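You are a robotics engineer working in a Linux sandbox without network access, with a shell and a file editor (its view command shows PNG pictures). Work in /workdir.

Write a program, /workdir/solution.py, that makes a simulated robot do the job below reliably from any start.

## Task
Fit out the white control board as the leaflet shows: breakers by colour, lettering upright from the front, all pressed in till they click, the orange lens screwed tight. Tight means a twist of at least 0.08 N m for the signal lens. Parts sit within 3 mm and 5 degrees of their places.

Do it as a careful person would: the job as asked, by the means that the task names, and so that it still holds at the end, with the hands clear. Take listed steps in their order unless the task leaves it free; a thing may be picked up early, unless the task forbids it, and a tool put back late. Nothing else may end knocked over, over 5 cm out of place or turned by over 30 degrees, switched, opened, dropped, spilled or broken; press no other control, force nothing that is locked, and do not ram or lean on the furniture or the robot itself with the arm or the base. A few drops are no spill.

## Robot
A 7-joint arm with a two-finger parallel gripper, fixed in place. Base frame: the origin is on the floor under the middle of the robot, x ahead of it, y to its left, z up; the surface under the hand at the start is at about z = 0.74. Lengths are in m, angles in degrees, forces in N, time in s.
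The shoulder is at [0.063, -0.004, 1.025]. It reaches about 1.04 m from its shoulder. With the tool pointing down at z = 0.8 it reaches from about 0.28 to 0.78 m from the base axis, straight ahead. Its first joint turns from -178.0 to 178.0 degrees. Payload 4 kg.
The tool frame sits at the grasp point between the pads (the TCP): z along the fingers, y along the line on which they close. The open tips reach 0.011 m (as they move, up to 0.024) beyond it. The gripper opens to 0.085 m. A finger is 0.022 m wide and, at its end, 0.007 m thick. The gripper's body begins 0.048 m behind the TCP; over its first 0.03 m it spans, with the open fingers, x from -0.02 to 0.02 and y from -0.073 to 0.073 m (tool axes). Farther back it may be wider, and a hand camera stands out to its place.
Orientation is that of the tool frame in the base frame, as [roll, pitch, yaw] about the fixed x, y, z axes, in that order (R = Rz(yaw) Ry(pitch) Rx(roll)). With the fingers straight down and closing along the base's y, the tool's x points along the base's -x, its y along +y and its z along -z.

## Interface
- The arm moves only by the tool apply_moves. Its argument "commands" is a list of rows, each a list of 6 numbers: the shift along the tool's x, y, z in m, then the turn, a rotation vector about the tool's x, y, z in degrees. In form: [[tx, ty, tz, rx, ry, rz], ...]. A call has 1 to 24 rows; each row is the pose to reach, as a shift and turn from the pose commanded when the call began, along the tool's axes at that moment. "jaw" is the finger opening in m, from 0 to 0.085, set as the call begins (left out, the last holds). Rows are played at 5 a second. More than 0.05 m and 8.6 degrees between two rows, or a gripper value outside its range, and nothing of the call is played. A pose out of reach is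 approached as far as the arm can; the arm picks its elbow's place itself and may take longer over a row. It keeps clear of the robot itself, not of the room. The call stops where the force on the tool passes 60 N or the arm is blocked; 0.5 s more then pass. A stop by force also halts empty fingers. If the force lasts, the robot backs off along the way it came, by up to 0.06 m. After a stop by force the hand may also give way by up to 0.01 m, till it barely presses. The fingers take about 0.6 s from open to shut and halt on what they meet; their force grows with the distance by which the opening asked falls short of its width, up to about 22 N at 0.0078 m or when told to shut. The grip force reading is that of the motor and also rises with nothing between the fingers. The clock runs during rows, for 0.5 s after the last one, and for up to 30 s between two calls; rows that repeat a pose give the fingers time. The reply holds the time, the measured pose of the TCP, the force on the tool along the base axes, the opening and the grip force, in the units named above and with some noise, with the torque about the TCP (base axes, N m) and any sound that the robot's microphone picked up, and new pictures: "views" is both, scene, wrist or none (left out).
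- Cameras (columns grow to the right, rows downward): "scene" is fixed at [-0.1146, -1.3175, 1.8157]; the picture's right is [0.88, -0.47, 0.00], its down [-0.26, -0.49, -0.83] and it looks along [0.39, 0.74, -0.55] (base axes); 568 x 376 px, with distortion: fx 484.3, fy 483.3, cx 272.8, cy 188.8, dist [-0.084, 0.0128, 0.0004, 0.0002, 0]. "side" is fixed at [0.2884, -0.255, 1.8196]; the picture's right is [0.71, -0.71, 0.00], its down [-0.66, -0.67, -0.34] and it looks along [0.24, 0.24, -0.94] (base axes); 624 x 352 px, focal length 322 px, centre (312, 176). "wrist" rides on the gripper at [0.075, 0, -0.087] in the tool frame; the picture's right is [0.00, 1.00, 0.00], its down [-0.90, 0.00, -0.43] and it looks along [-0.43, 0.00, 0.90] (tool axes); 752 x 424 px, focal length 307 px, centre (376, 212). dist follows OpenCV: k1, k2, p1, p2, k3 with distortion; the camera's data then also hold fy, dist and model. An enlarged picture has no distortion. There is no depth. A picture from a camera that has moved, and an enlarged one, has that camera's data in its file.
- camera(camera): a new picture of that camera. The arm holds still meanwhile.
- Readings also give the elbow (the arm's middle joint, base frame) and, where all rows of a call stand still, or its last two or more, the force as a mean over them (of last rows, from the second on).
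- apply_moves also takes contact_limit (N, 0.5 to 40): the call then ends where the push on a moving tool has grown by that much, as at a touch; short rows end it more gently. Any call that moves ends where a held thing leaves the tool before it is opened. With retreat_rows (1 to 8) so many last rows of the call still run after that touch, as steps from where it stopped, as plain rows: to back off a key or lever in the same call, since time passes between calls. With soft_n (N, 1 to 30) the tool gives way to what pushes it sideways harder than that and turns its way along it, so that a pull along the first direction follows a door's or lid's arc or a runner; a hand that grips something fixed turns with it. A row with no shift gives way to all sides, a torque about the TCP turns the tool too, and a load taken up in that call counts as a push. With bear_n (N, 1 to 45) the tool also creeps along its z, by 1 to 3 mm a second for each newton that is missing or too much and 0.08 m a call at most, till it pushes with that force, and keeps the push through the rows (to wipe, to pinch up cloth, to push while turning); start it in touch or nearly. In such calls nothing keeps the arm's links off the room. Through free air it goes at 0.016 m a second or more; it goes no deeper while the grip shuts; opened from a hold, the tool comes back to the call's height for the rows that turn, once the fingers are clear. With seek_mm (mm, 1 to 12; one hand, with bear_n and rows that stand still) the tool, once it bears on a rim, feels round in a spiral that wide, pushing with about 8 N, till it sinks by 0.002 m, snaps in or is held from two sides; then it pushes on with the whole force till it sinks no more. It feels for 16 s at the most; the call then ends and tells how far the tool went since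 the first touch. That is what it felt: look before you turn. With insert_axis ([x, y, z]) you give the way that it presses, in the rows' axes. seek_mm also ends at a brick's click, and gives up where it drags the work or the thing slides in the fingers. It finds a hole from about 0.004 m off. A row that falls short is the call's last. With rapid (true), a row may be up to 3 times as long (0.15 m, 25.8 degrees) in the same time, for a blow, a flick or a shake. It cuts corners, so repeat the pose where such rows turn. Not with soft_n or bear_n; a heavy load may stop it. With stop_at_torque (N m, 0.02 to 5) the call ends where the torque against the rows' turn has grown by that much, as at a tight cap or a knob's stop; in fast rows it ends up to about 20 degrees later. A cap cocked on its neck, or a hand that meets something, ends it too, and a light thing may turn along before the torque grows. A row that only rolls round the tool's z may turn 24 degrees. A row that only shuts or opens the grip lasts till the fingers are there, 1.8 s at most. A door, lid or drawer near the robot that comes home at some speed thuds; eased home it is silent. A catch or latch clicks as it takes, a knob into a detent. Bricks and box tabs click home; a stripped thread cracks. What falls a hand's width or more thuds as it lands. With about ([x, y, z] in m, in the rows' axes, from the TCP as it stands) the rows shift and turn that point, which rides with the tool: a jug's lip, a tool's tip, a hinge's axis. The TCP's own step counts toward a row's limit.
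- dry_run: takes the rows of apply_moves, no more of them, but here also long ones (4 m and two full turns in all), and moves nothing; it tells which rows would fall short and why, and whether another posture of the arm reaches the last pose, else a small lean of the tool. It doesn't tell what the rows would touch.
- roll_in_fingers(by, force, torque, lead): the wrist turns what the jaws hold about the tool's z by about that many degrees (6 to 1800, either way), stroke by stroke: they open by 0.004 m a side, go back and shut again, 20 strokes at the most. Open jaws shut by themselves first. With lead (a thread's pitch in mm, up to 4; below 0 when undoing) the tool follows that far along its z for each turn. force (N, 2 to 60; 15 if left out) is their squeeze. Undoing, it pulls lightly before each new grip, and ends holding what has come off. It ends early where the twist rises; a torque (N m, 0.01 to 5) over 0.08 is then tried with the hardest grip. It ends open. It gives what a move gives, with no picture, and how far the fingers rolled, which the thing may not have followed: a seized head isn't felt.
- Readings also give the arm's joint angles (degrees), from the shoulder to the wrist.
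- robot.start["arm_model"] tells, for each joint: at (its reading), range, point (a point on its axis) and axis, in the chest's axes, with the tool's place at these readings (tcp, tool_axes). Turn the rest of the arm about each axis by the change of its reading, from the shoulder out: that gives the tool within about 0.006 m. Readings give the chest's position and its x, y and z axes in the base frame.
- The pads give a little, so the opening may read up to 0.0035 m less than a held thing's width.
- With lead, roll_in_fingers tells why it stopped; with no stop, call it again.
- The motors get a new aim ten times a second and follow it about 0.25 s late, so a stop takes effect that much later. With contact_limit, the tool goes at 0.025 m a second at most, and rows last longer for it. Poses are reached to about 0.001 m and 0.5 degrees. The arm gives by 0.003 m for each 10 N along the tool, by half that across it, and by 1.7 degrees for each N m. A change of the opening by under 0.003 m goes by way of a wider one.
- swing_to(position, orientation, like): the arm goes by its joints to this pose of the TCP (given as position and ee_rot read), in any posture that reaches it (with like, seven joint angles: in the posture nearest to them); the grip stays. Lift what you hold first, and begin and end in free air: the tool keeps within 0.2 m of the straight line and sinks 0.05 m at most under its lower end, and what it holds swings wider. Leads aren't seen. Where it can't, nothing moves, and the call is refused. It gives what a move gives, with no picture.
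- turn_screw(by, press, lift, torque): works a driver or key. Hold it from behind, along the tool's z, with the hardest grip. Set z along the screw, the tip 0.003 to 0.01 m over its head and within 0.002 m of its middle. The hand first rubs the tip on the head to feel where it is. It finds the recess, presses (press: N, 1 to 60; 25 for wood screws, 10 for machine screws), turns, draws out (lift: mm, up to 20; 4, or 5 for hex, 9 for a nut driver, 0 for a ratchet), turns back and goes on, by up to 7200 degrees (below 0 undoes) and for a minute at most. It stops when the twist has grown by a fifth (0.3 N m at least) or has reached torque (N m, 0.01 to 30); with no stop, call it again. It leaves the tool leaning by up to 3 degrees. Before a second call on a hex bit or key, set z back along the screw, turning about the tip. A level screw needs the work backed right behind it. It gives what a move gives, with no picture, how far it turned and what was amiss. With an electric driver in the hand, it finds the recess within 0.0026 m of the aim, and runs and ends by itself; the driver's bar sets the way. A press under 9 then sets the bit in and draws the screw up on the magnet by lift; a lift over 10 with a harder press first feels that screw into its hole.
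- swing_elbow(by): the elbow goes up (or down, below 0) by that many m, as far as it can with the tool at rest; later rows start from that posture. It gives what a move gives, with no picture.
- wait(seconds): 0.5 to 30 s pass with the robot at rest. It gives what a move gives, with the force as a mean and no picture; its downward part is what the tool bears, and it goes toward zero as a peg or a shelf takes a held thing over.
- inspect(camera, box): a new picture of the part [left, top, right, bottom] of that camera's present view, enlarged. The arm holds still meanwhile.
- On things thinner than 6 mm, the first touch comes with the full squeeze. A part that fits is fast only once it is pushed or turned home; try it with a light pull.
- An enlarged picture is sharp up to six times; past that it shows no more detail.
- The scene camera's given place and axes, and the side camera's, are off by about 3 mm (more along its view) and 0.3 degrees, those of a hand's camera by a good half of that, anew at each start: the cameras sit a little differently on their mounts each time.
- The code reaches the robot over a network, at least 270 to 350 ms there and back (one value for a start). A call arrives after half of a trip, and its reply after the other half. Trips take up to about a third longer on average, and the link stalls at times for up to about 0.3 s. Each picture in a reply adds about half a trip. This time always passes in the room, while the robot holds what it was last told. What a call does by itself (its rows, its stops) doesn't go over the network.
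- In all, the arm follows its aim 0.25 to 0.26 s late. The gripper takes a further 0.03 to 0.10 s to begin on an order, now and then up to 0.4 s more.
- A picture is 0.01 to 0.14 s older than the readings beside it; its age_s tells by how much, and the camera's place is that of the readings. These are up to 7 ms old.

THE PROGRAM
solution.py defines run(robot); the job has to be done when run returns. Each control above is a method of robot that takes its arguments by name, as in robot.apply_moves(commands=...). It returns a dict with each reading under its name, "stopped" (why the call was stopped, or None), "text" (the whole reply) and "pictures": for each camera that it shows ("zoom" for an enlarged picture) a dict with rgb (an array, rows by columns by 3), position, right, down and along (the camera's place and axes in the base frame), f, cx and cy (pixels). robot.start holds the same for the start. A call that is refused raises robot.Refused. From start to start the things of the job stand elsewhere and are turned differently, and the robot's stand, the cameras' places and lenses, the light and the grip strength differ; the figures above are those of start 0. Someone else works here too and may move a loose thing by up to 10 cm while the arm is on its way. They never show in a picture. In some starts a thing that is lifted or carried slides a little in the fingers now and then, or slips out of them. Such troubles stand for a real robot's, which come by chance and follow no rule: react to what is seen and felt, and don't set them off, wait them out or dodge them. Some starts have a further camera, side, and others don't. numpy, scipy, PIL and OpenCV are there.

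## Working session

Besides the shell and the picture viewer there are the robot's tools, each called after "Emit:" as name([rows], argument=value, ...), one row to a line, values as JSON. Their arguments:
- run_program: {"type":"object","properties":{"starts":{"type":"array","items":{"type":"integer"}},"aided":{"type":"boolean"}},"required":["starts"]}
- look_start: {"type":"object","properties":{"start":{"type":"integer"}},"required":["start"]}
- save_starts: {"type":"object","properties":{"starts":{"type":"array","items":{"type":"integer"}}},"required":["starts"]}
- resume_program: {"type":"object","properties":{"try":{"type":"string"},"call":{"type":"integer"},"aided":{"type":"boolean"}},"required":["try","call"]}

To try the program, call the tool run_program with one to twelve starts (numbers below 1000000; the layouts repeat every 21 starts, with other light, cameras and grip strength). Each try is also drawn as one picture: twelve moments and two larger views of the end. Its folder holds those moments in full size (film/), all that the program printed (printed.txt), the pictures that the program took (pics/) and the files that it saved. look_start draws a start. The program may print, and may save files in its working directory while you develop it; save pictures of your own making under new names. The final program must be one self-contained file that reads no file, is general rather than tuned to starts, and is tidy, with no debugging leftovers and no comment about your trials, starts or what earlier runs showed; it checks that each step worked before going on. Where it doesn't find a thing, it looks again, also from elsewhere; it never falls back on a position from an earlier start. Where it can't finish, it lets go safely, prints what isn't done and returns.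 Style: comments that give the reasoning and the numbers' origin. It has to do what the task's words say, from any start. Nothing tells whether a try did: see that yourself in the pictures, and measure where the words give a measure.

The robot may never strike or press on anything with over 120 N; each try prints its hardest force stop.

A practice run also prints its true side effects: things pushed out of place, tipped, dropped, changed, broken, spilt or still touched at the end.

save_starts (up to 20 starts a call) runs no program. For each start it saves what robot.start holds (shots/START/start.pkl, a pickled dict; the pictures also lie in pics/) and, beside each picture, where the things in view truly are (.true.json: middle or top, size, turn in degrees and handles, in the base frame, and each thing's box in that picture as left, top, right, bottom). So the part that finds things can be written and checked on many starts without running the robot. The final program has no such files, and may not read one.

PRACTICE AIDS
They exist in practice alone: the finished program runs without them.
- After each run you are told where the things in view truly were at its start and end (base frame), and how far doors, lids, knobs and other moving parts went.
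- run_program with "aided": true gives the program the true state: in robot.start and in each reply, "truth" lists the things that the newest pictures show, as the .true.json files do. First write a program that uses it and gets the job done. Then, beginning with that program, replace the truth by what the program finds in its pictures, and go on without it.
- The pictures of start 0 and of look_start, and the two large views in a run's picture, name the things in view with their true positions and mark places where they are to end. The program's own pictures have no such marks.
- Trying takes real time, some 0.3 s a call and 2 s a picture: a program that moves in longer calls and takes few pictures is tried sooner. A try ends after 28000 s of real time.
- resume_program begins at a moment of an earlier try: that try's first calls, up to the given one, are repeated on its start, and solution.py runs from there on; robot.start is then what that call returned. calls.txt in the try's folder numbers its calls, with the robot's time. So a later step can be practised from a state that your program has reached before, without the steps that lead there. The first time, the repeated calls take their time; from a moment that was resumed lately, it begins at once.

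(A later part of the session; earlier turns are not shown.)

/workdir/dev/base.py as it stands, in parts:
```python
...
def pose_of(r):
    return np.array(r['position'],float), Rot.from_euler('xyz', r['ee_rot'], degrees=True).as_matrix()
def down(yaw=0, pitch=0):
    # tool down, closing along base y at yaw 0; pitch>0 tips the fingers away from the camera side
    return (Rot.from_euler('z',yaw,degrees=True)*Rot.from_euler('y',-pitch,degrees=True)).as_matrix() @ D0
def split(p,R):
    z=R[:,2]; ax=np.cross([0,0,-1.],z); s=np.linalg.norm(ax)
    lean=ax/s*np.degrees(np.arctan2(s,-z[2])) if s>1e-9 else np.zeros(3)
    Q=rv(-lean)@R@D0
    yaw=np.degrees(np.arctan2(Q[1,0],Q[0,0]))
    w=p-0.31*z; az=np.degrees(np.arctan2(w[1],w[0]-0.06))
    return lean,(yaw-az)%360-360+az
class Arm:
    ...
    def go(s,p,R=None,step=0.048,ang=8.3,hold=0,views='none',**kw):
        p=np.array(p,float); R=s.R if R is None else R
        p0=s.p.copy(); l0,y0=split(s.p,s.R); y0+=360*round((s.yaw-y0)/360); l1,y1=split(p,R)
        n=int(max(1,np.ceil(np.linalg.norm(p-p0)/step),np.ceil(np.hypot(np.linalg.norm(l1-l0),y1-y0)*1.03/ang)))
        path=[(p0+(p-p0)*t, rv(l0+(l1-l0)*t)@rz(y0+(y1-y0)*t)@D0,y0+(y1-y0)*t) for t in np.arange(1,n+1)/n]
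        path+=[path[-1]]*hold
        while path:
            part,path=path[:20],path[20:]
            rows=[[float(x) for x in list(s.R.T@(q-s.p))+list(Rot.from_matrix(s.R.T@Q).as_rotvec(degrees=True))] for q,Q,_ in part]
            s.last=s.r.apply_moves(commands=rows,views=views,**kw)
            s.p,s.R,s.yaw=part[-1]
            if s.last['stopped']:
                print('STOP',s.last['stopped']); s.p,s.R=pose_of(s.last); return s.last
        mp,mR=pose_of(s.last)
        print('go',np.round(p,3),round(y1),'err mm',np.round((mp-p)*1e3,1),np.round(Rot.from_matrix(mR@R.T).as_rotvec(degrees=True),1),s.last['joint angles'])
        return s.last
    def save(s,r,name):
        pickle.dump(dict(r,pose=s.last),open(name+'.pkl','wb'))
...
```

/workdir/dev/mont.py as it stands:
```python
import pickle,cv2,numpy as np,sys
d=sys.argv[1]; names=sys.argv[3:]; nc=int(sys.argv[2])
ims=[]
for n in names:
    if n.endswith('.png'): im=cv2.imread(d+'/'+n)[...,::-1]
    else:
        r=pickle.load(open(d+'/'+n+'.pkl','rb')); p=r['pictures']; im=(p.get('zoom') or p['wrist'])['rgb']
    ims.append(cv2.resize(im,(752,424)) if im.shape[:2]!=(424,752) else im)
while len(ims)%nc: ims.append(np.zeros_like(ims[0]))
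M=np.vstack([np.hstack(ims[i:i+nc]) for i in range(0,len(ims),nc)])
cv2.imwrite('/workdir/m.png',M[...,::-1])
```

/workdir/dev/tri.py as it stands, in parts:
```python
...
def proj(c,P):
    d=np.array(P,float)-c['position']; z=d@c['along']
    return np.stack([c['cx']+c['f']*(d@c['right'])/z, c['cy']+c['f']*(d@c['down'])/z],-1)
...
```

View /workdir/m1.png

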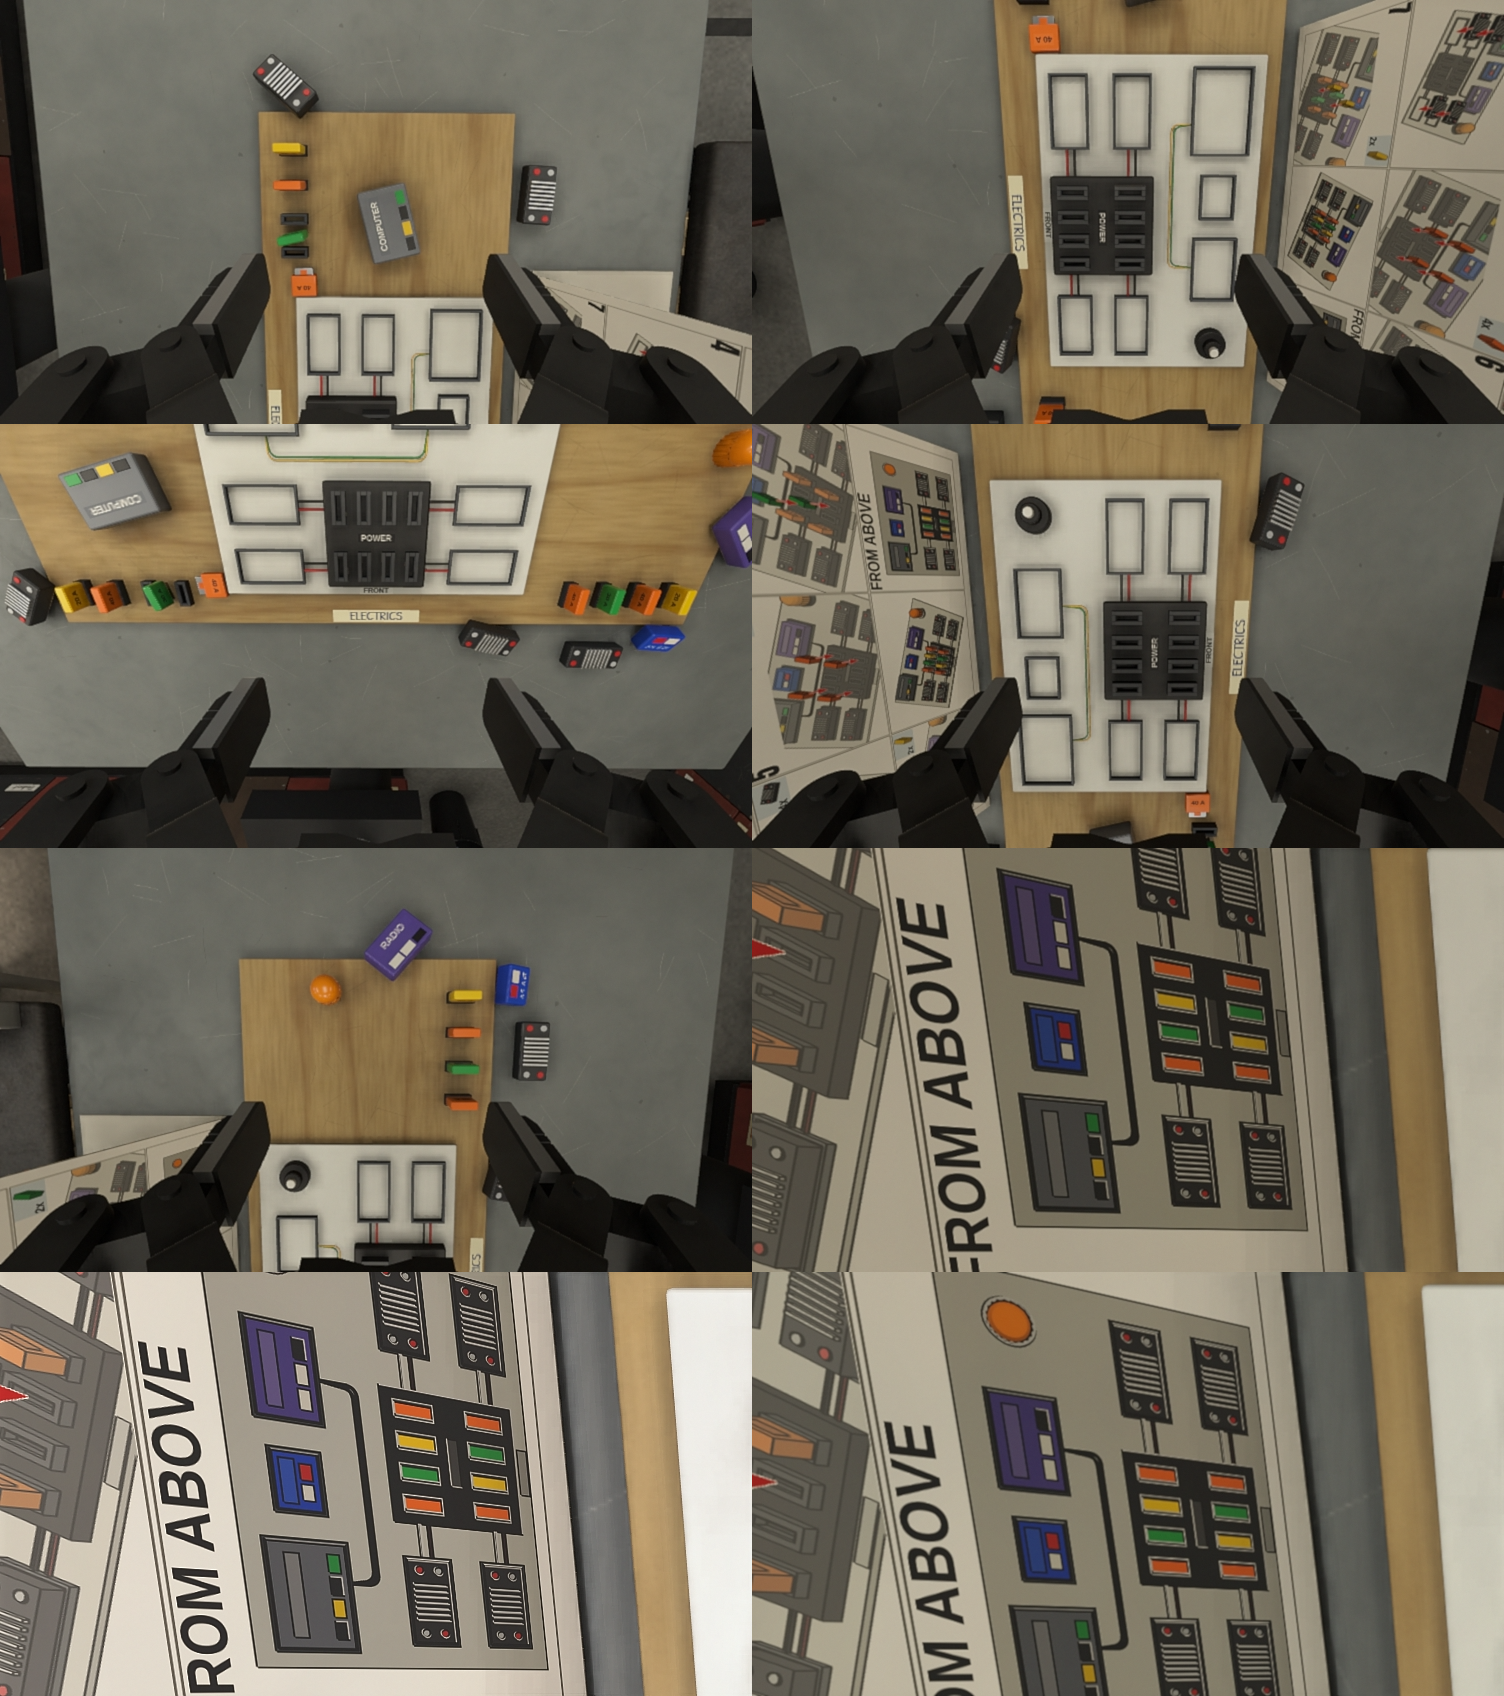

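View /workdir/m.png

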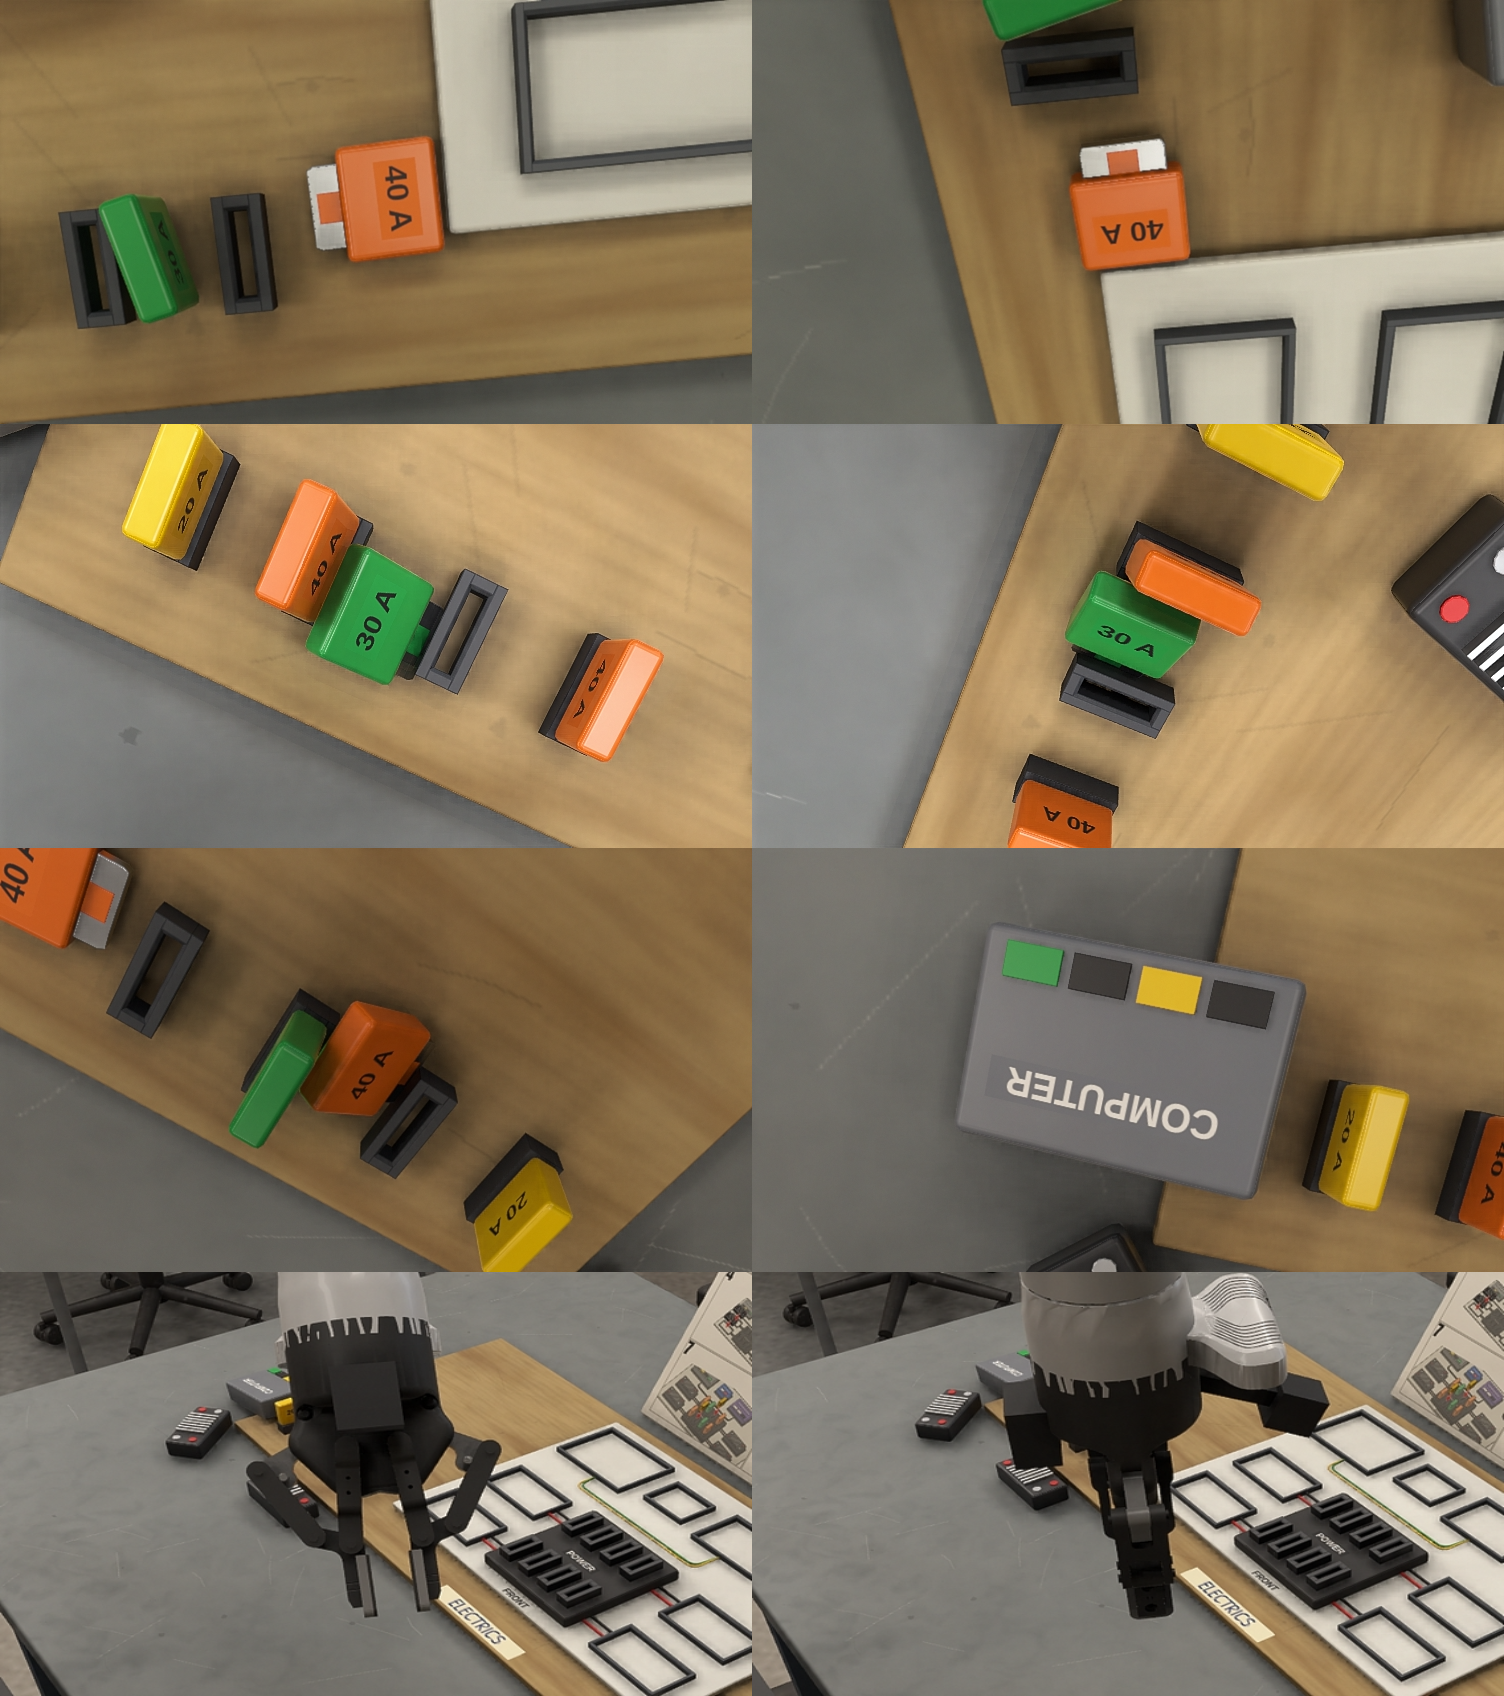

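```bash
cd /workdir/dev; python3 -c "
from tri import *
o=[]
for n,ax,d in (('g0',1,'009_start7'),('g1',0,'009_start7'),('g1',0,'009_start1')):
    r=pickle.load(open(f'../runs/{d}/{n}.pkl','rb')); c=r['pictures']['zoom']; p=np.array(r['pose']['position']); R=Rot.from_euler('xyz',r['pose']['ee_rot'],degrees=True).as_matrix()
    print(r['pose']['opening'], R.T@(c['position']-p))
    A,Z=np.meshgrid(np.arange(-0.12,0.12,0.0004),np.arange(-0.2,0.04,0.0004))
    P=p+A[...,None]*R[:,ax]+Z[...,None]*R[:,2]
    uv=(proj(c,P)-.5).astype(np.float32); im=cv2.remap(c['rgb'],uv[...,0],uv[...,1],cv2.INTER_CUBIC)
    im=(255*(im/255.)**0.5).astype(np.uint8)
    for k in range(0,600,50): im[k,::4]=(255,0,0); im[::4,k]=(255,0,0)
    im[500,:]=(0,255,0); im[:,300]=(0,255,0)
    o.append(im)
cv2.imwrite('../m.png',np.hstack(o)[...,::-1])
"
```

```text
0.0206 [-7.56322490e-01  1.10098226e-03 -1.38996439e-04]
0.0603 [-0.00062623  0.57263779 -0.49450316]
0.0602 [-0.001781    0.60748517 -0.42123792]
```

View /workdir/m.png

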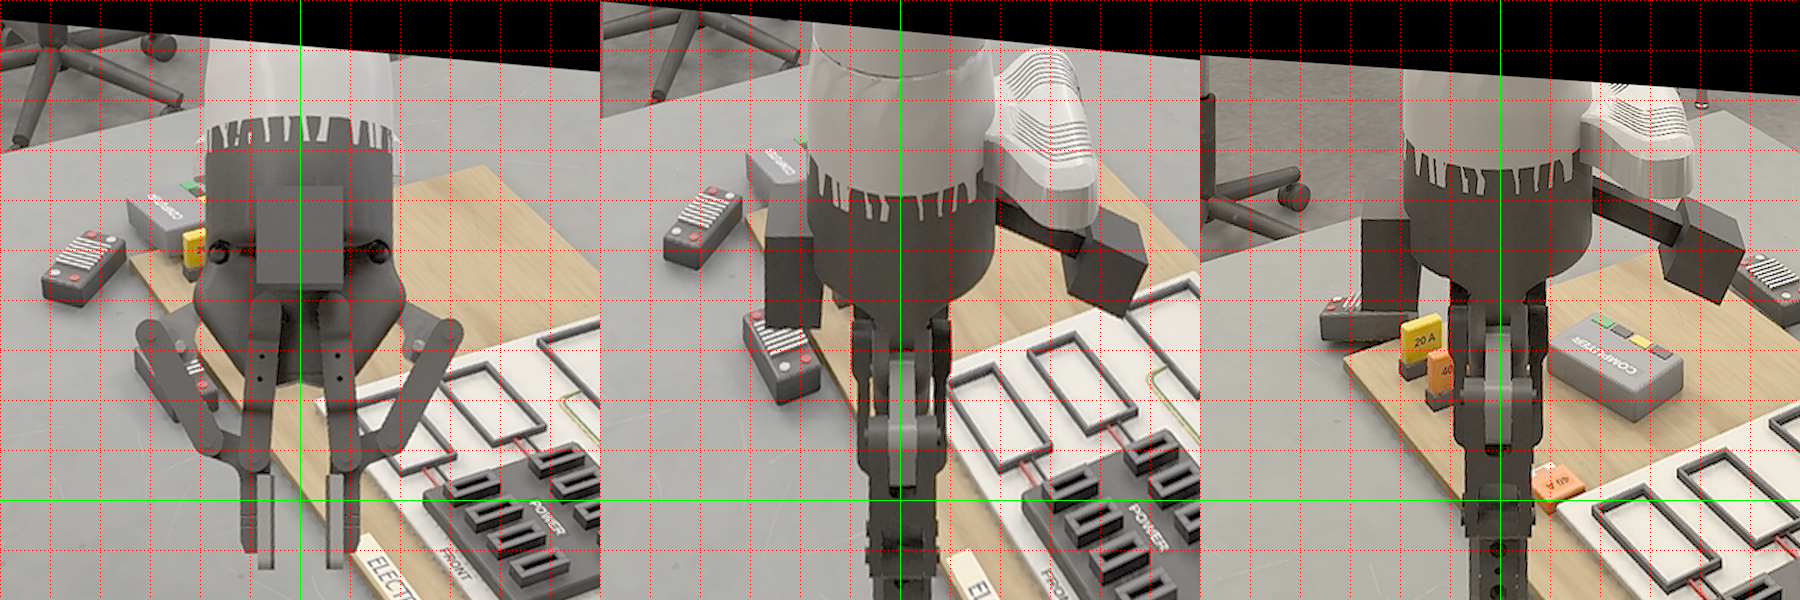

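```bash
cd /workdir/dev; python3 -c "
from tri import *
np.set_printoptions(precision=2,suppress=True)
for d in ('009_start1','009_start3','009_start7','009_start12'):
  print(d)
  for n in 'v0 v1 v2 v3 v4'.split():
    r=pickle.load(open(f'../runs/{d}/{n}.pkl','rb')); c=r['pictures']['wrist']; p=np.array(r['position']); R=Rot.from_euler('xyz',r['ee_rot'],degrees=True).as_matrix()
    A=np.stack([c['right'],c['down'],c['along']],1)
    A0=np.array([[0,1,0],[-0.9029,0,-0.4297],[-0.4297,0,0.9029]]).T
    print('  ',R.T@(c['position']-p)*1e3, Rot.from_matrix(R.T@A@A0.T).as_rotvec(degrees=True),c['age_s'])
"
```

```text
009_start1
   [ 74.71  -0.79 -86.22] [ 0.08 -0.02 -0.03] 0.125
   [ 74.95  -1.15 -86.14] [ 0.03  0.03 -0.  ] 0.117
   [ 74.1    0.21 -86.24] [-0.   -0.12  0.05] 0.105
   [ 74.56   1.06 -86.38] [-0.08 -0.03  0.01] 0.104
   [ 74.52   1.05 -86.29] [-0.03 -0.09 -0.  ] 0.116
009_start3
   [ 75.15   1.01 -85.99] [-0.06  0.   -0.05] 0.067
   [ 75.49   0.89 -86.31] [ 0.   -0.01 -0.03] 0.068
   [ 76.1   -0.48 -86.4 ] [0.03 0.02 0.02] 0.065
   [ 74.47  -0.8  -86.38] [ 0.   -0.14  0.03] 0.066
   [ 74.06  -0.82 -86.78] [ 0.07 -0.05 -0.05] 0.085
009_start7
   [ 75.41   0.05 -86.42] [-0.08  0.02 -0.01] 0.093
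   [ 75.64   0.25 -86.48] [-0.   -0.07 -0.02] 0.096
   [ 75.3   -1.   -86.43] [-0.    0.02  0.03] 0.08
   [ 74.35  -0.16 -86.91] [ 0.02 -0.03 -0.  ] 0.107
   [ 73.94   0.03 -87.06] [ 0.05 -0.06 -0.02] 0.087
009_start12
   [ 74.39   0.85 -86.23] [ 0.05  0.   -0.  ] 0.085
   [ 74.41   1.15 -86.21] [ 0.02 -0.03 -0.03] 0.094
   [ 76.25   0.47 -85.97] [ 0.02 -0.13 -0.08] 0.08
   [ 75.35  -0.99 -86.02] [ 0.   -0.09 -0.08] 0.066
   [ 75.02  -1.06 -85.9 ] [-0.04 -0.02 -0.04] 0.092
```

```bash
cd /workdir/dev; python3 -c "
from tri import *
import glob
np.set_printoptions(precision=2,suppress=True)
for d in ('007_start0','009_start1','009_start3','009_start7','009_start12'):
  M=[];y=[];rr=[]
  for f in glob.glob(f'../runs/{d}/*.pkl'):
    if '/g' in f: continue
    r=pickle.load(open(f,'rb')); c=r['pictures'].get('wrist') or r['pictures']['zoom']; q=r['pose']; p=np.array(q['position']); R=Rot.from_euler('xyz',q['ee_rot'],degrees=True).as_matrix()
    A=np.stack([c['right'],c['down'],c['along']],1)
    A0=np.array([[0,1,0],[-0.9029,0,-0.4297],[-0.4297,0,0.9029]]).T
    rr.append(Rot.from_matrix(R.T@A@A0.T).as_rotvec(degrees=True))
    R=A@A0.T
    M.append(np.c_[R,np.eye(3)]); y.append((c['position']-p)*1e3)
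  M=np.vstack(M);y=np.concatenate(y); x=np.linalg.lstsq(M,y,rcond=None)[0]; print(d,x,np.median(np.abs(M@x-y)),np.abs(M@x-y).max(),np.median(rr,0),np.std(rr,0))
"
```

```text
007_start0 [ 75.08   0.07 -87.05   0.56  -1.05  -0.67] 0.16821885026558064 0.6722698351711642 [ 0.   -0.04  0.04] [0.05 0.05 0.03]
009_start1 [ 74.95   0.07 -87.24  -1.07   0.2   -0.95] 0.08569100207309432 0.28336096319463966 [ 0.01 -0.04 -0.  ] [0.05 0.05 0.04]
009_start3 [ 75.07   0.04 -87.46   0.92   0.58  -1.07] 0.1080374977748555 0.5269024370715982 [-0.   -0.   -0.01] [0.05 0.07 0.05]
009_start7 [ 75.12  -0.04 -87.67   0.05   0.77  -1.09] 0.10306831258441562 0.45498283658837124 [-0.   -0.03  0.03] [0.04 0.03 0.05]
009_start12 [ 75.02   0.09 -87.04   0.95  -0.43  -0.92] 0.07797420153980283 0.25604306759145345 [ 0.02 -0.06 -0.04] [0.03 0.06 0.04]
```

```bash
cd /workdir; cat > dev/e4.py <<'E'
def show(tag,r):
    print(tag,r.get('position'),r.get('ee_rot'),'F',r.get('mean force',r.get('force')),'M',r.get('moment'),r.get('opening'),(r['stopped'] or '')[:60],r.get('heard',''))
def tr(robot,name,p):
    r=robot.camera(camera='wrist')
    T=[t for t in r['truth'] if name in t['name']]
    t=min(T,key=lambda t:np.linalg.norm(np.array(t['centre'][:2])-p[:2])); print('   truth',t['centre'],t['yaw'],t['tilt'],t['foot_top_z']); return r
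def tip(w): return 0.011+np.sqrt(0.0575**2-(w/2-0.0057)**2)-0.044
def run(robot):
    a=Arm(robot); T=robot.start['truth']
    st=lambda n,**k: robot.apply_moves(commands=[[0]*6]*n,views='none',**k)
    a.go([0.55,0.1,0.95],down(-90))
    if T[0]['centre'][1]<0.2:
      B=np.array([0.580,-0.09,0.759])
      for name,P,yaw,w,Q,y2,off in (('comp',[0.591,0.297,0.751],32-180,0.056,[0.126,0.122,0],-270,0),('radio',[0.638,-0.325,0.751],91-180,0.044,[0.126,-0.052,0],-270,0.0012),('speed',[0.436,0.185,0.740],-59,0.034,[0.032,0.122,0],-90,0.0025)):
        P=np.array(P); R=down(yaw); h=tip(w)+0.009
        a.go(P+[0,0,0.12],R,jaw=w+0.016); a.go(P+[0,0,h],R,hold=1)
        show('grip',st(3,jaw=0.0))
        a.go(P+[0,0,0.12],R,hold=3); show('lift',a.last)
        if a.last['stopped']: continue
        Q=B+Q+[off,0,0]; R=down(y2)
        a.go(Q+[0,0,0.1],R); a.go(Q+[0,0,h+0.012],R,hold=1)
        a.save(tr(robot,name,Q),name+'0')
        r=robot.apply_moves(commands=[[0,0,0.004*k,0,0,0] for k in range(1,5)],views='none',contact_limit=4); show('touch',r)
        for k in range(9):
            r=robot.apply_moves(commands=[[0,0,0.002,0,0,0]]*2,views='none'); show('push',r)
            if r['force'][2]>25 or r['stopped'] or 'heard' in r: break
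        a.save(tr(robot,name,Q),name+'1')
        if 'heard' not in r:
            r=robot.apply_moves(commands=[[0]*6],views='none',bear_n=20,seek_mm=4); show('seek',r); print(r['text'])
        for k in range(7):
            r=robot.apply_moves(commands=[[0,0,-0.003,0,0,0]]*2,views='none'); show('pull',r)
            if r['force'][2]<-5: break
        r=st(2,jaw=w+0.012); show('open',r); a.p,a.R=pose_of(r)
        a.go(Q+[0,0,0.12],R)
    else:
        B=np.array([0.580,0.01,0.759])
        P=np.array([0.665,-0.333,0.751]); R=down(-180)
        a.go(P+[0,0,0.13],R,jaw=0.05); a.go(P+[0,0,0.030],R,hold=1)
        show('grip',st(3,jaw=0.0))
        a.go(P+[0,0,0.12],R,hold=3); show('lift',a.last)
        Q=B+[0.126,-0.144,0]; R=down(-40)
        a.go(Q+[0,0,0.11],R); a.go(Q+[0,0,0.030+0.032],R,hold=1)
        r=robot.apply_moves(commands=[[0,0,0.004*k,0,0,0] for k in range(1,8)],views='none',contact_limit=4); show('touch',r)
        for j in range(2):
            r=robot.apply_moves(commands=[[0,0,0,0,0,20*k] for k in range(1,8)],views='none',bear_n=4,stop_at_torque=0.15); show('turn',r)
            r=robot.apply_moves(commands=[[0,0,0,0,0,20*k] for k in range(1,8)],views='none',bear_n=4,stop_at_torque=0.15); show('turn',r)
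            tr(robot,'lens',Q)
            show('open',st(2,jaw=0.042))
            r=robot.apply_moves(commands=[[0,0,0,0,0,-20*k] for k in range(1,15)],views='none'); show('back',r)
            show('grip',st(3,jaw=0.0))
        for k in range(26):
            r=robot.apply_moves(commands=[[0,0,0.00005,0,0,6],[0,0,0.0001,0,0,10]],views='none'); show('t',r)
            if abs(r['moment'][2])>0.7: break
        tr(robot,'lens',Q)
E
cat dev/base.py dev/e4.py > solution.py; sed -i "s/^        print('go',/        0 and print('go',/" solution.py
```

```text
(no output)
```

Emit:
run_program(starts=[19,0], aided=true)

```text
start 19: the program ran to its end; ended at 140 s after 72 calls; force stops 0; side effects: none; picture: runs/010_start19/film.png
truly, at the start (base frame, m): orange breaker middle [0.512, 0.145, 0.77], turned -90.0 degrees; green breaker middle [0.512, -0.365, 0.77], turned -90.0 degrees; yellow breaker middle [0.512, 0.265, 0.77], turned -90.0 degrees; orange breaker middle [0.512, -0.405, 0.77], turned -90.0 degrees; orange breaker middle [0.512, 0.225, 0.77], turned -90.0 degrees; yellow breaker middle [0.512, -0.445, 0.77], turned -90.0 degrees; green breaker middle [0.512, 0.185, 0.77], turned -90.0 degrees; orange breaker middle [0.512, -0.325, 0.77], turned -90.0 degrees; speed controller middle [0.702, 0.287, 0.763], turned -144.0 degrees; speed controller middle [0.436, 0.185, 0.752], turned -59.0 degrees; speed controller middle [0.711, -0.519, 0.758], turned 35.0 degrees; speed controller middle [0.534, -0.544, 0.752], turned -49.0 degrees; robot computer middle [0.591, 0.297, 0.763], turned 32.0 degrees; voltage regulator middle [0.789, -0.372, 0.75], turned 88.0 degrees; robot radio middle [0.638, -0.325, 0.761], turned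 91.0 degrees; signal lens middle [0.64, -0.445, 0.77], turned -90.0 degrees
truly, at the end (base frame, m): orange breaker middle [0.512, 0.145, 0.77], turned -90.0 degrees; green breaker middle [0.512, -0.365, 0.77], turned -90.0 degrees; yellow breaker middle [0.512, 0.265, 0.77], turned -90.0 degrees; orange breaker middle [0.512, -0.405, 0.77], turned -90.0 degrees; orange breaker middle [0.512, 0.225, 0.77], turned -90.0 degrees; yellow breaker middle [0.512, -0.445, 0.77], turned -90.0 degrees; green breaker middle [0.512, 0.185, 0.77], turned -90.0 degrees; orange breaker middle [0.512, -0.325, 0.77], turned -90.0 degrees; speed controller middle [0.702, 0.287, 0.763], turned -144.0 degrees; speed controller middle [0.612, 0.034, 0.775], turned -90.0 degrees; speed controller middle [0.711, -0.519, 0.758], turned 35.0 degrees; speed controller middle [0.534, -0.544, 0.752], turned -49.0 degrees; robot computer middle [0.707, 0.032, 0.775], turned -89.0 degrees; voltage regulator middle [0.789, -0.372, 0.75], turned 88.0 degrees; robot radio middle [0.706, -0.142, 0.77], turned -90.0 degrees; signal lens middle [0.64, -0.445, 0.77], turned -90.0 degrees
 0.0, 90.1] F [-0.2, -0.7, 0.9] M [-0.01, 0.01, 0.0] 0.0338 stopped in row 4: the force on the tool changed by as much a 
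push [0.6145, 0.0324, 0.7999] [179.8, 0.1, 90.1] F [-0.3, 0.3, 3.0] M [0.02, -0.04, 0.03] 0.0338  
push [0.6149, 0.0325, 0.7998] [179.6, 0.1, 90.1] F [-3.0, -0.3, 7.1] M [-0.01, -0.06, -0.01] 0.0338  
push [0.6149, 0.0324, 0.7998] [179.5, 0.0, 90.2] F [-2.1, 0.5, 7.9] M [-0.06, -0.06, -0.01] 0.0338  
push [0.615, 0.0324, 0.799] [179.5, 0.0, 90.2] F [-4.0, 0.5, 11.4] M [-0.03, -0.06, 0.04] 0.0338  
push [0.6149, 0.0322, 0.7979] [179.4, 0.0, 90.2] F [-5.1, 0.4, 13.1] M [-0.01, -0.07, -0.02] 0.0338  
push [0.6152, 0.0323, 0.7971] [179.5, 0.1, 90.2] F [-6.4, -1.2, 15.1] M [-0.05, -0.02, 0.03] 0.0346  
push [0.615, 0.0322, 0.7955] [179.5, 0.1, 90.1] F [-7.0, -0.5, 16.2] M [-0.04, -0.05, 0.0] 0.0348  
push [0.6152, 0.0321, 0.7937] [179.4, 0.0, 90.1] F [-7.4, -0.2, 17.8] M [-0.03, -0.08, 0.0] 0.0358  
push [0.6154, 0.0321, 0.7935] [179.3, 0.0, 90.1] F [-6.5, 0.2, 20.1] M [-0.05, -0.03, 0.04] 0.0358  
   truth [0.616, 0.032, 0.775] -90.0 11 [0.759, 0.79]
seek [0.6118, 0.0322, 0.7884] [-180.0, 0.0, 90.2] F [-0.54, -0.22, 7.63] M [0.05, -0.15, -0.15] 0.0338  
time: 127.9
position: [0.6118, 0.0322, 0.7884]
ee_rot: [-180.0, 0.0, 90.2]
force: [2.9, 1.2, 6.4]
mean force: [-0.54, -0.22, 7.63]
moment: [0.05, -0.15, -0.15]
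opening: 0.0338
grasp_force: 19.8
joint angles: [4.8, 48.5, 2.8, 82.4, -2.7, 49.3, 89.0]
elbow: [0.3734, 0.0208, 1.3028]
joints allow a turn about the tool's z of: [310.0, -130.0]
the tool went since the first touch: [-0.0038, 0.0, -0.0048]
chest position: [-0.0, 0.0, 1.0249]
chest axes: [[1.0, 0.0, 0.0001], [0.0, 1.0, 0.0], [-0.0001, 0.0, 1.0]]
pull [0.6119, 0.0321, 0.7885] [-179.9, 0.0, 90.2] F [3.4, 1.9, 1.6] M [0.04, -0.14, -0.16] 0.0338  
pull [0.6118, 0.0318, 0.7887] [-179.7, 0.0, 90.1] F [5.3, 2.9, -2.6] M [0.03, -0.17, -0.21] 0.0338  
pull [0.6117, 0.0317, 0.7923] [-179.8, -0.1, 90.1] F [5.6, 3.2, -3.0] M [0.06, -0.22, -0.2] 0.0338  
pull [0.6072, 0.0308, 0.7952] [-179.2, 0.1, 90.4] F [0.0, -0.2, -0.8] M [-0.02, 0.0, 0.0] 0.0338  
pull [0.6077, 0.0308, 0.7985] [-179.2, 0.1, 90.4] F [0.2, -0.4, -0.8] M [-0.03, 0.04, 0.03] 0.0338  
pull [0.609, 0.0315, 0.8014] [-179.2, 0.1, 90.4] F [0.0, 0.4, -0.2] M [0.02, -0.03, 0.0] 0.0338  
pull [0.6086, 0.0315, 0.8045] [-179.2, 0.1, 90.4] F [-0.1, -0.4, -0.6] M [-0.01, 0.04, 0.02] 0.0338  
open [0.6086, 0.0315, 0.8045] [-179.2, 0.1, 90.4] F [0.04, 0.36, -0.15] M [0.03, -0.01, 0.0] 0.0462

start 0: the program ran to its end; ended at 85 s after 47 calls; force stops 0; side effects: cb panel is still touched; picture: runs/010_start0/film.png
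truly, at the start (base frame, m): orange breaker middle [0.512, 0.245, 0.77], turned -90.0 degrees; green breaker middle [0.512, -0.265, 0.77], turned -90.0 degrees; yellow breaker middle [0.512, 0.365, 0.77], turned -90.0 degrees; orange breaker middle [0.512, -0.305, 0.77], turned -90.0 degrees; orange breaker middle [0.512, 0.325, 0.77], turned -90.0 degrees; yellow breaker middle [0.512, -0.345, 0.77], turned -90.0 degrees; green breaker middle [0.512, 0.285, 0.77], turned -90.0 degrees; orange breaker middle [0.512, -0.225, 0.77], turned -90.0 degrees; speed controller middle [0.58, 0.362, 0.763], turned 11.0 degrees; speed controller middle [0.613, 0.283, 0.763], turned -4.0 degrees; speed controller middle [0.665, -0.422, 0.758], turned -79.0 degrees; speed controller middle [0.758, -0.368, 0.763], turned 1.0 degrees; robot computer middle [0.683, 0.381, 0.763], turned -143.0 degrees; voltage regulator middle [0.474, -0.401, 0.757], turned 179.0 degrees; robot radio middle [0.748, -0.265, 0.761], turned -63.0 degrees; signal lens middle [0.665, -0.333, 0.77], turned 16.0 degrees
truly, at the end (base frame, m): orange breaker middle [0.512, 0.245, 0.77], turned -90.0 degrees; green breaker middle [0.512, -0.265, 0.77], turned -90.0 degrees; yellow breaker middle [0.512, 0.365, 0.77], turned -90.0 degrees; orange breaker middle [0.512, -0.305, 0.77], turned -90.0 degrees; orange breaker middle [0.512, 0.325, 0.77], turned -90.0 degrees; yellow breaker middle [0.512, -0.345, 0.77], turned -90.0 degrees; green breaker middle [0.512, 0.285, 0.77], turned -90.0 degrees; orange breaker middle [0.512, -0.225, 0.77], turned -90.0 degrees; speed controller middle [0.58, 0.362, 0.763], turned 11.0 degrees; speed controller middle [0.613, 0.283, 0.763], turned -4.0 degrees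; speed controller middle [0.665, -0.422, 0.758], turned -79.0 degrees; speed controller middle [0.758, -0.368, 0.763], turned 1.0 degrees; robot computer middle [0.683, 0.381, 0.763], turned -143.0 degrees; voltage regulator middle [0.474, -0.402, 0.757], turned 179.0 degrees; robot radio middle [0.748, -0.265, 0.761], turned -63.0 degrees; signal lens middle [0.656, -0.29, 0.77], turned 56.0 degrees
001  
t [0.7051, -0.1361, 0.8093] [179.9, 0.1, 173.4] F [-0.4, 0.4, 0.9] M [0.0, 0.03, 0.03] 0.0001  
t [0.7054, -0.1363, 0.8093] [179.9, 0.2, 163.2] F [-0.5, -0.7, 1.1] M [0.04, 0.03, 0.0] 0.0001  
t [0.705, -0.1366, 0.8092] [179.9, 0.2, 153.2] F [0.7, -0.4, 3.0] M [0.01, -0.02, -0.02] 0.0001  
t [0.7044, -0.1367, 0.8095] [179.9, 0.1, 143.3] F [-0.6, 0.1, 2.3] M [0.02, 0.02, 0.02] 0.0001  
t [0.7053, -0.137, 0.8095] [-180.0, 0.0, 133.1] F [-0.9, -0.5, 2.7] M [-0.03, -0.01, 0.04] 0.0001  
t [0.7053, -0.1364, 0.8093] [179.8, -0.1, 123.1] F [-1.2, -0.5, 2.7] M [0.0, 0.01, 0.0] 0.0001  
t [0.7052, -0.1367, 0.8094] [179.8, 0.0, 113.1] F [0.0, 0.0, 2.7] M [-0.02, -0.02, -0.03] 0.0001  
t [0.7052, -0.1368, 0.8094] [179.8, 0.0, 103.2] F [-0.2, -0.6, 3.6] M [0.01, 0.03, 0.0] 0.0001  
t [0.7054, -0.1365, 0.8094] [179.9, 0.0, 93.3] F [0.1, -0.3, 2.0] M [0.01, 0.03, 0.03] 0.0001  
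t [0.7053, -0.1365, 0.8094] [179.9, 0.0, 83.2] F [-1.2, -0.6, 2.1] M [-0.01, -0.02, 0.0] 0.0001  
t [0.7052, -0.1367, 0.8094] [179.9, -0.1, 73.2] F [-0.5, 0.5, 3.6] M [0.01, 0.0, -0.01] 0.0001  
t [0.7051, -0.1367, 0.8094] [179.9, -0.1, 63.1] F [0.1, 0.1, 2.4] M [-0.02, 0.0, 0.0] 0.0001  
t [0.7051, -0.1369, 0.8093] [179.9, -0.1, 53.2] F [-0.5, -0.9, 5.0] M [0.01, 0.0, -0.01] 0.0001  
t [0.7051, -0.1368, 0.8093] [179.9, 0.0, 43.3] F [-0.6, -0.9, 3.6] M [0.04, 0.05, 0.01] 0.0001  
t [0.7053, -0.1369, 0.8093] [179.9, -0.2, 33.0] F [-1.7, -1.7, 4.4] M [-0.02, 0.04, 0.02] 0.0001  
t [0.7053, -0.137, 0.8093] [179.9, -0.2, 23.2] F [-0.4, -0.7, 4.0] M [0.04, 0.02, 0.0] 0.0001  
t [0.7057, -0.1367, 0.8093] [-180.0, -0.4, 13.1] F [0.1, -1.1, 2.6] M [-0.02, 0.03, 0.02] 0.0001  
t [0.7054, -0.1371, 0.8093] [179.9, -0.3, 3.3] F [0.0, -1.8, 4.3] M [-0.03, 0.05, 0.03] 0.0001  
t [0.7054, -0.137, 0.8093] [-179.9, 0.1, -6.9] F [-1.3, -1.5, 4.1] M [0.0, 0.06, 0.02] 0.0001  
t [0.705, -0.1364, 0.8092] [-179.8, 0.0, -17.0] F [-0.4, -0.6, 3.9] M [-0.05, 0.0, -0.02] 0.0001  
t [0.7048, -0.1361, 0.8092] [-179.7, 0.0, -26.7] F [-0.5, 0.7, 3.6] M [0.02, -0.04, -0.02] 0.0001  
t [0.705, -0.136, 0.8092] [-179.7, 0.1, -36.9] F [-2.0, 0.2, 6.3] M [0.05, 0.09, 0.02] 0.0001  
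t [0.7055, -0.1359, 0.8092] [-179.6, 0.1, -46.8] F [-1.2, 1.3, 5.0] M [-0.03, 0.06, 0.01] 0.0001  
t [0.7058, -0.1364, 0.8093] [-179.6, 0.0, -56.9] F [-0.8, -0.4, 4.7] M [0.01, 0.01, 0.03] 0.0001  
t [0.7057, -0.1368, 0.8093] [-179.7, 0.1, -67.1] F [0.4, -0.9, 5.7] M [-0.02, -0.03, 0.03] 0.0001  
   truth [0.656, -0.29, 0.77] 56.0 0 [0.751, 0.788]
```

```bash
cd /workdir; head -5 runs/010_start0/printed.txt | cut -c1-150; grep -v "^[a-z ]*:" runs/010_start19/printed.txt | head -52 | cut -c1-130; python3 dev/mont.py runs/010_start19 3 comp0 radio0 speed0 comp1 radio1 speed1
```

```text
grip [0.6639, -0.3317, 0.7804] [180.0, 0.1, 0.1] F [0.13, -0.11, 0.04] M [-0.06, 0.04, 0.0] 0.0305  
lift [0.6632, -0.3324, 0.8708] [180.0, 0.1, 0.1] F [0.01, 0.1, 0.4] M [0.0, 0.02, 0.01] 0.0305  
STOP stopped in row 10: the held thing left the tool; the commanded pose is now the measured one
touch [0.7059, -0.1354, 0.8093] [179.9, 0.0, 139.7] F [-0.5, 0.2, 0.7] M [-0.01, 0.0, -0.01] 0.0001 stopped in row 5: the force on the tool changed by
turn [0.7062, -0.1352, 0.8092] [179.9, 0.2, -0.4] F [-0.7, -0.6, 4.9] M [-0.03, 0.05, 0.05] 0.0001  
grip [0.59, 0.2975, 0.7794] [-180.0, 0.0, 32.1] F [-0.01, 0.0, 0.29] M [0.02, 0.07, 0.01] 0.056  
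lift [0.5915, 0.2962, 0.8696] [-180.0, 0.0, 32.1] F [-0.22, -0.33, -0.88] M [0.01, 0.0, 0.01] 0.056  
   truth [0.706, 0.031, 0.784] -90.0 0 [0.772, 0.796]
touch [0.7061, 0.032, 0.7914] [179.9, 0.1, -89.9] F [-0.7, -0.2, -1.3] M [-0.01, 0.06, -0.03] 0.056 stopped in row 4: the force on
push [0.7061, 0.0319, 0.7901] [-180.0, 0.0, -89.9] F [-0.8, 1.5, -1.4] M [-0.01, -0.01, -0.02] 0.056  
push [0.7061, 0.0322, 0.7887] [-180.0, 0.1, -89.9] F [0.3, 0.2, -1.9] M [0.01, -0.05, 0.04] 0.056  
push [0.7063, 0.0323, 0.7884] [179.9, 0.0, -90.0] F [-3.0, 0.2, 2.7] M [-0.03, 0.07, -0.07] 0.056  
push [0.706, 0.0323, 0.7874] [-180.0, 0.0, -90.0] F [-2.0, 0.5, 3.7] M [-0.06, -0.09, -0.1] 0.056  snap
   truth [0.706, 0.032, 0.772] -90.0 0 [0.76, 0.784]
pull [0.706, 0.0323, 0.7874] [-180.0, 0.0, -90.0] F [0.0, -0.1, -2.4] M [0.06, -0.16, -0.1] 0.056  
pull [0.706, 0.0323, 0.7874] [-180.0, 0.0, -90.0] F [-1.8, -0.3, -8.8] M [0.08, -0.24, -0.14] 0.056  
open [0.7067, 0.0321, 0.7908] [-179.7, 0.0, -89.8] F [0.18, -0.04, 0.18] M [0.02, 0.0, 0.03] 0.0684  pop
grip [0.6376, -0.3272, 0.7839] [-179.9, 0.0, 90.7] F [-0.14, 0.04, -0.07] M [0.02, 0.01, 0.01] 0.044  
lift [0.64, -0.3253, 0.8723] [-179.9, 0.0, 90.7] F [-0.42, 0.24, -0.19] M [-0.02, 0.01, 0.01] 0.044  
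   truth [0.707, -0.144, 0.78] -90.0 0 [0.769, 0.79]
touch [0.7062, -0.1425, 0.7979] [179.8, 0.0, -90.2] F [0.1, 0.7, 0.8] M [0.0, -0.03, -0.01] 0.044 stopped in row 3: the force on t
push [0.7066, -0.1428, 0.7977] [-180.0, -0.1, -90.2] F [-0.7, 0.2, 2.4] M [-0.1, -0.05, -0.04] 0.044  
push [0.7066, -0.1429, 0.7977] [-180.0, -0.1, -90.2] F [-1.9, 0.5, 4.2] M [-0.12, -0.07, 0.0] 0.044  
push [0.7066, -0.1429, 0.7977] [180.0, -0.2, -90.1] F [-2.1, 0.2, 7.1] M [-0.06, -0.01, 0.05] 0.044  
push [0.7066, -0.1429, 0.7976] [-179.9, -0.2, -90.1] F [-2.1, 0.1, 9.9] M [-0.12, 0.02, 0.09] 0.044  
push [0.7066, -0.1429, 0.7975] [-179.9, -0.1, -90.0] F [-3.5, 0.6, 11.8] M [-0.09, 0.04, 0.12] 0.044  
push [0.7063, -0.1427, 0.794] [179.9, -0.1, -90.0] F [-3.4, 0.7, 11.1] M [-0.02, 0.11, 0.11] 0.044  
push [0.7063, -0.1428, 0.7939] [179.9, 0.0, -90.0] F [-6.2, 1.4, 14.3] M [-0.03, 0.15, 0.06] 0.044  
push [0.7064, -0.1428, 0.7936] [179.8, 0.1, -90.1] F [-8.6, 1.5, 17.1] M [0.04, 0.24, 0.07] 0.044  
push [0.7064, -0.143, 0.7924] [179.9, 0.1, -90.1] F [-6.1, 0.9, 16.7] M [0.0, 0.2, 0.08] 0.044  
   truth [0.706, -0.145, 0.772] -90.0 5 [0.759, 0.786]
seek [0.7056, -0.1403, 0.7891] [-178.9, 0.3, -90.4] F [0.1, 0.2, 7.3] M [-0.03, 0.02, -0.04] 0.044 stopped in row 1: it sank and b
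ee_rot: [-178.9, 0.3, -90.4]
grasp_force: 19.9
joints allow a turn about the tool's z of: [120.0, -270.0]
stopped in row 1: it sank and bears again, or is held from two sides; the commanded pose is now the measured one
pull [0.7056, -0.1402, 0.7891] [-178.9, 0.3, -90.3] F [1.5, -0.2, -6.0] M [-0.04, -0.05, 0.0] 0.044  
open [0.7057, -0.1403, 0.7892] [-178.9, 0.3, -90.4] F [-0.08, -0.01, -0.37] M [0.0, 0.01, 0.01] 0.0564  
grip [0.4357, 0.1847, 0.7743] [179.8, 0.0, 121.1] F [-0.19, -0.09, 0.11] M [-0.03, 0.01, -0.02] 0.0338  
lift [0.4348, 0.1852, 0.8623] [179.8, 0.0, 121.1] F [-0.19, -0.15, -0.18] M [0.02, -0.03, -0.01] 0.0338  
   truth [0.614, 0.033, 0.783] -90.0 0 [0.771, 0.795]
touch [0.6141, 0.0324, 0.8] [179.9, 0.0, 90.1] F [-0.2, -0.7, 0.9] M [-0.01, 0.01, 0.0] 0.0338 stopped in row 4: the force on the 
push [0.6145, 0.0324, 0.7999] [179.8, 0.1, 90.1] F [-0.3, 0.3, 3.0] M [0.02, -0.04, 0.03] 0.0338  
push [0.6149, 0.0325, 0.7998] [179.6, 0.1, 90.1] F [-3.0, -0.3, 7.1] M [-0.01, -0.06, -0.01] 0.0338  
push [0.6149, 0.0324, 0.7998] [179.5, 0.0, 90.2] F [-2.1, 0.5, 7.9] M [-0.06, -0.06, -0.01] 0.0338  
push [0.615, 0.0324, 0.799] [179.5, 0.0, 90.2] F [-4.0, 0.5, 11.4] M [-0.03, -0.06, 0.04] 0.0338  
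push [0.6149, 0.0322, 0.7979] [179.4, 0.0, 90.2] F [-5.1, 0.4, 13.1] M [-0.01, -0.07, -0.02] 0.0338  
push [0.6152, 0.0323, 0.7971] [179.5, 0.1, 90.2] F [-6.4, -1.2, 15.1] M [-0.05, -0.02, 0.03] 0.0346  
push [0.615, 0.0322, 0.7955] [179.5, 0.1, 90.1] F [-7.0, -0.5, 16.2] M [-0.04, -0.05, 0.0] 0.0348  
push [0.6152, 0.0321, 0.7937] [179.4, 0.0, 90.1] F [-7.4, -0.2, 17.8] M [-0.03, -0.08, 0.0] 0.0358  
push [0.6154, 0.0321, 0.7935] [179.3, 0.0, 90.1] F [-6.5, 0.2, 20.1] M [-0.05, -0.03, 0.04] 0.0358  
   truth [0.616, 0.032, 0.775] -90.0 11 [0.759, 0.79]
seek [0.6118, 0.0322, 0.7884] [-180.0, 0.0, 90.2] F [-0.54, -0.22, 7.63] M [0.05, -0.15, -0.15] 0.0338  
ee_rot: [-180.0, 0.0, 90.2]
grasp_force: 19.8
joints allow a turn about the tool's z of: [310.0, -130.0]
pull [0.6119, 0.0321, 0.7885] [-179.9, 0.0, 90.2] F [3.4, 1.9, 1.6] M [0.04, -0.14, -0.16] 0.0338  
```

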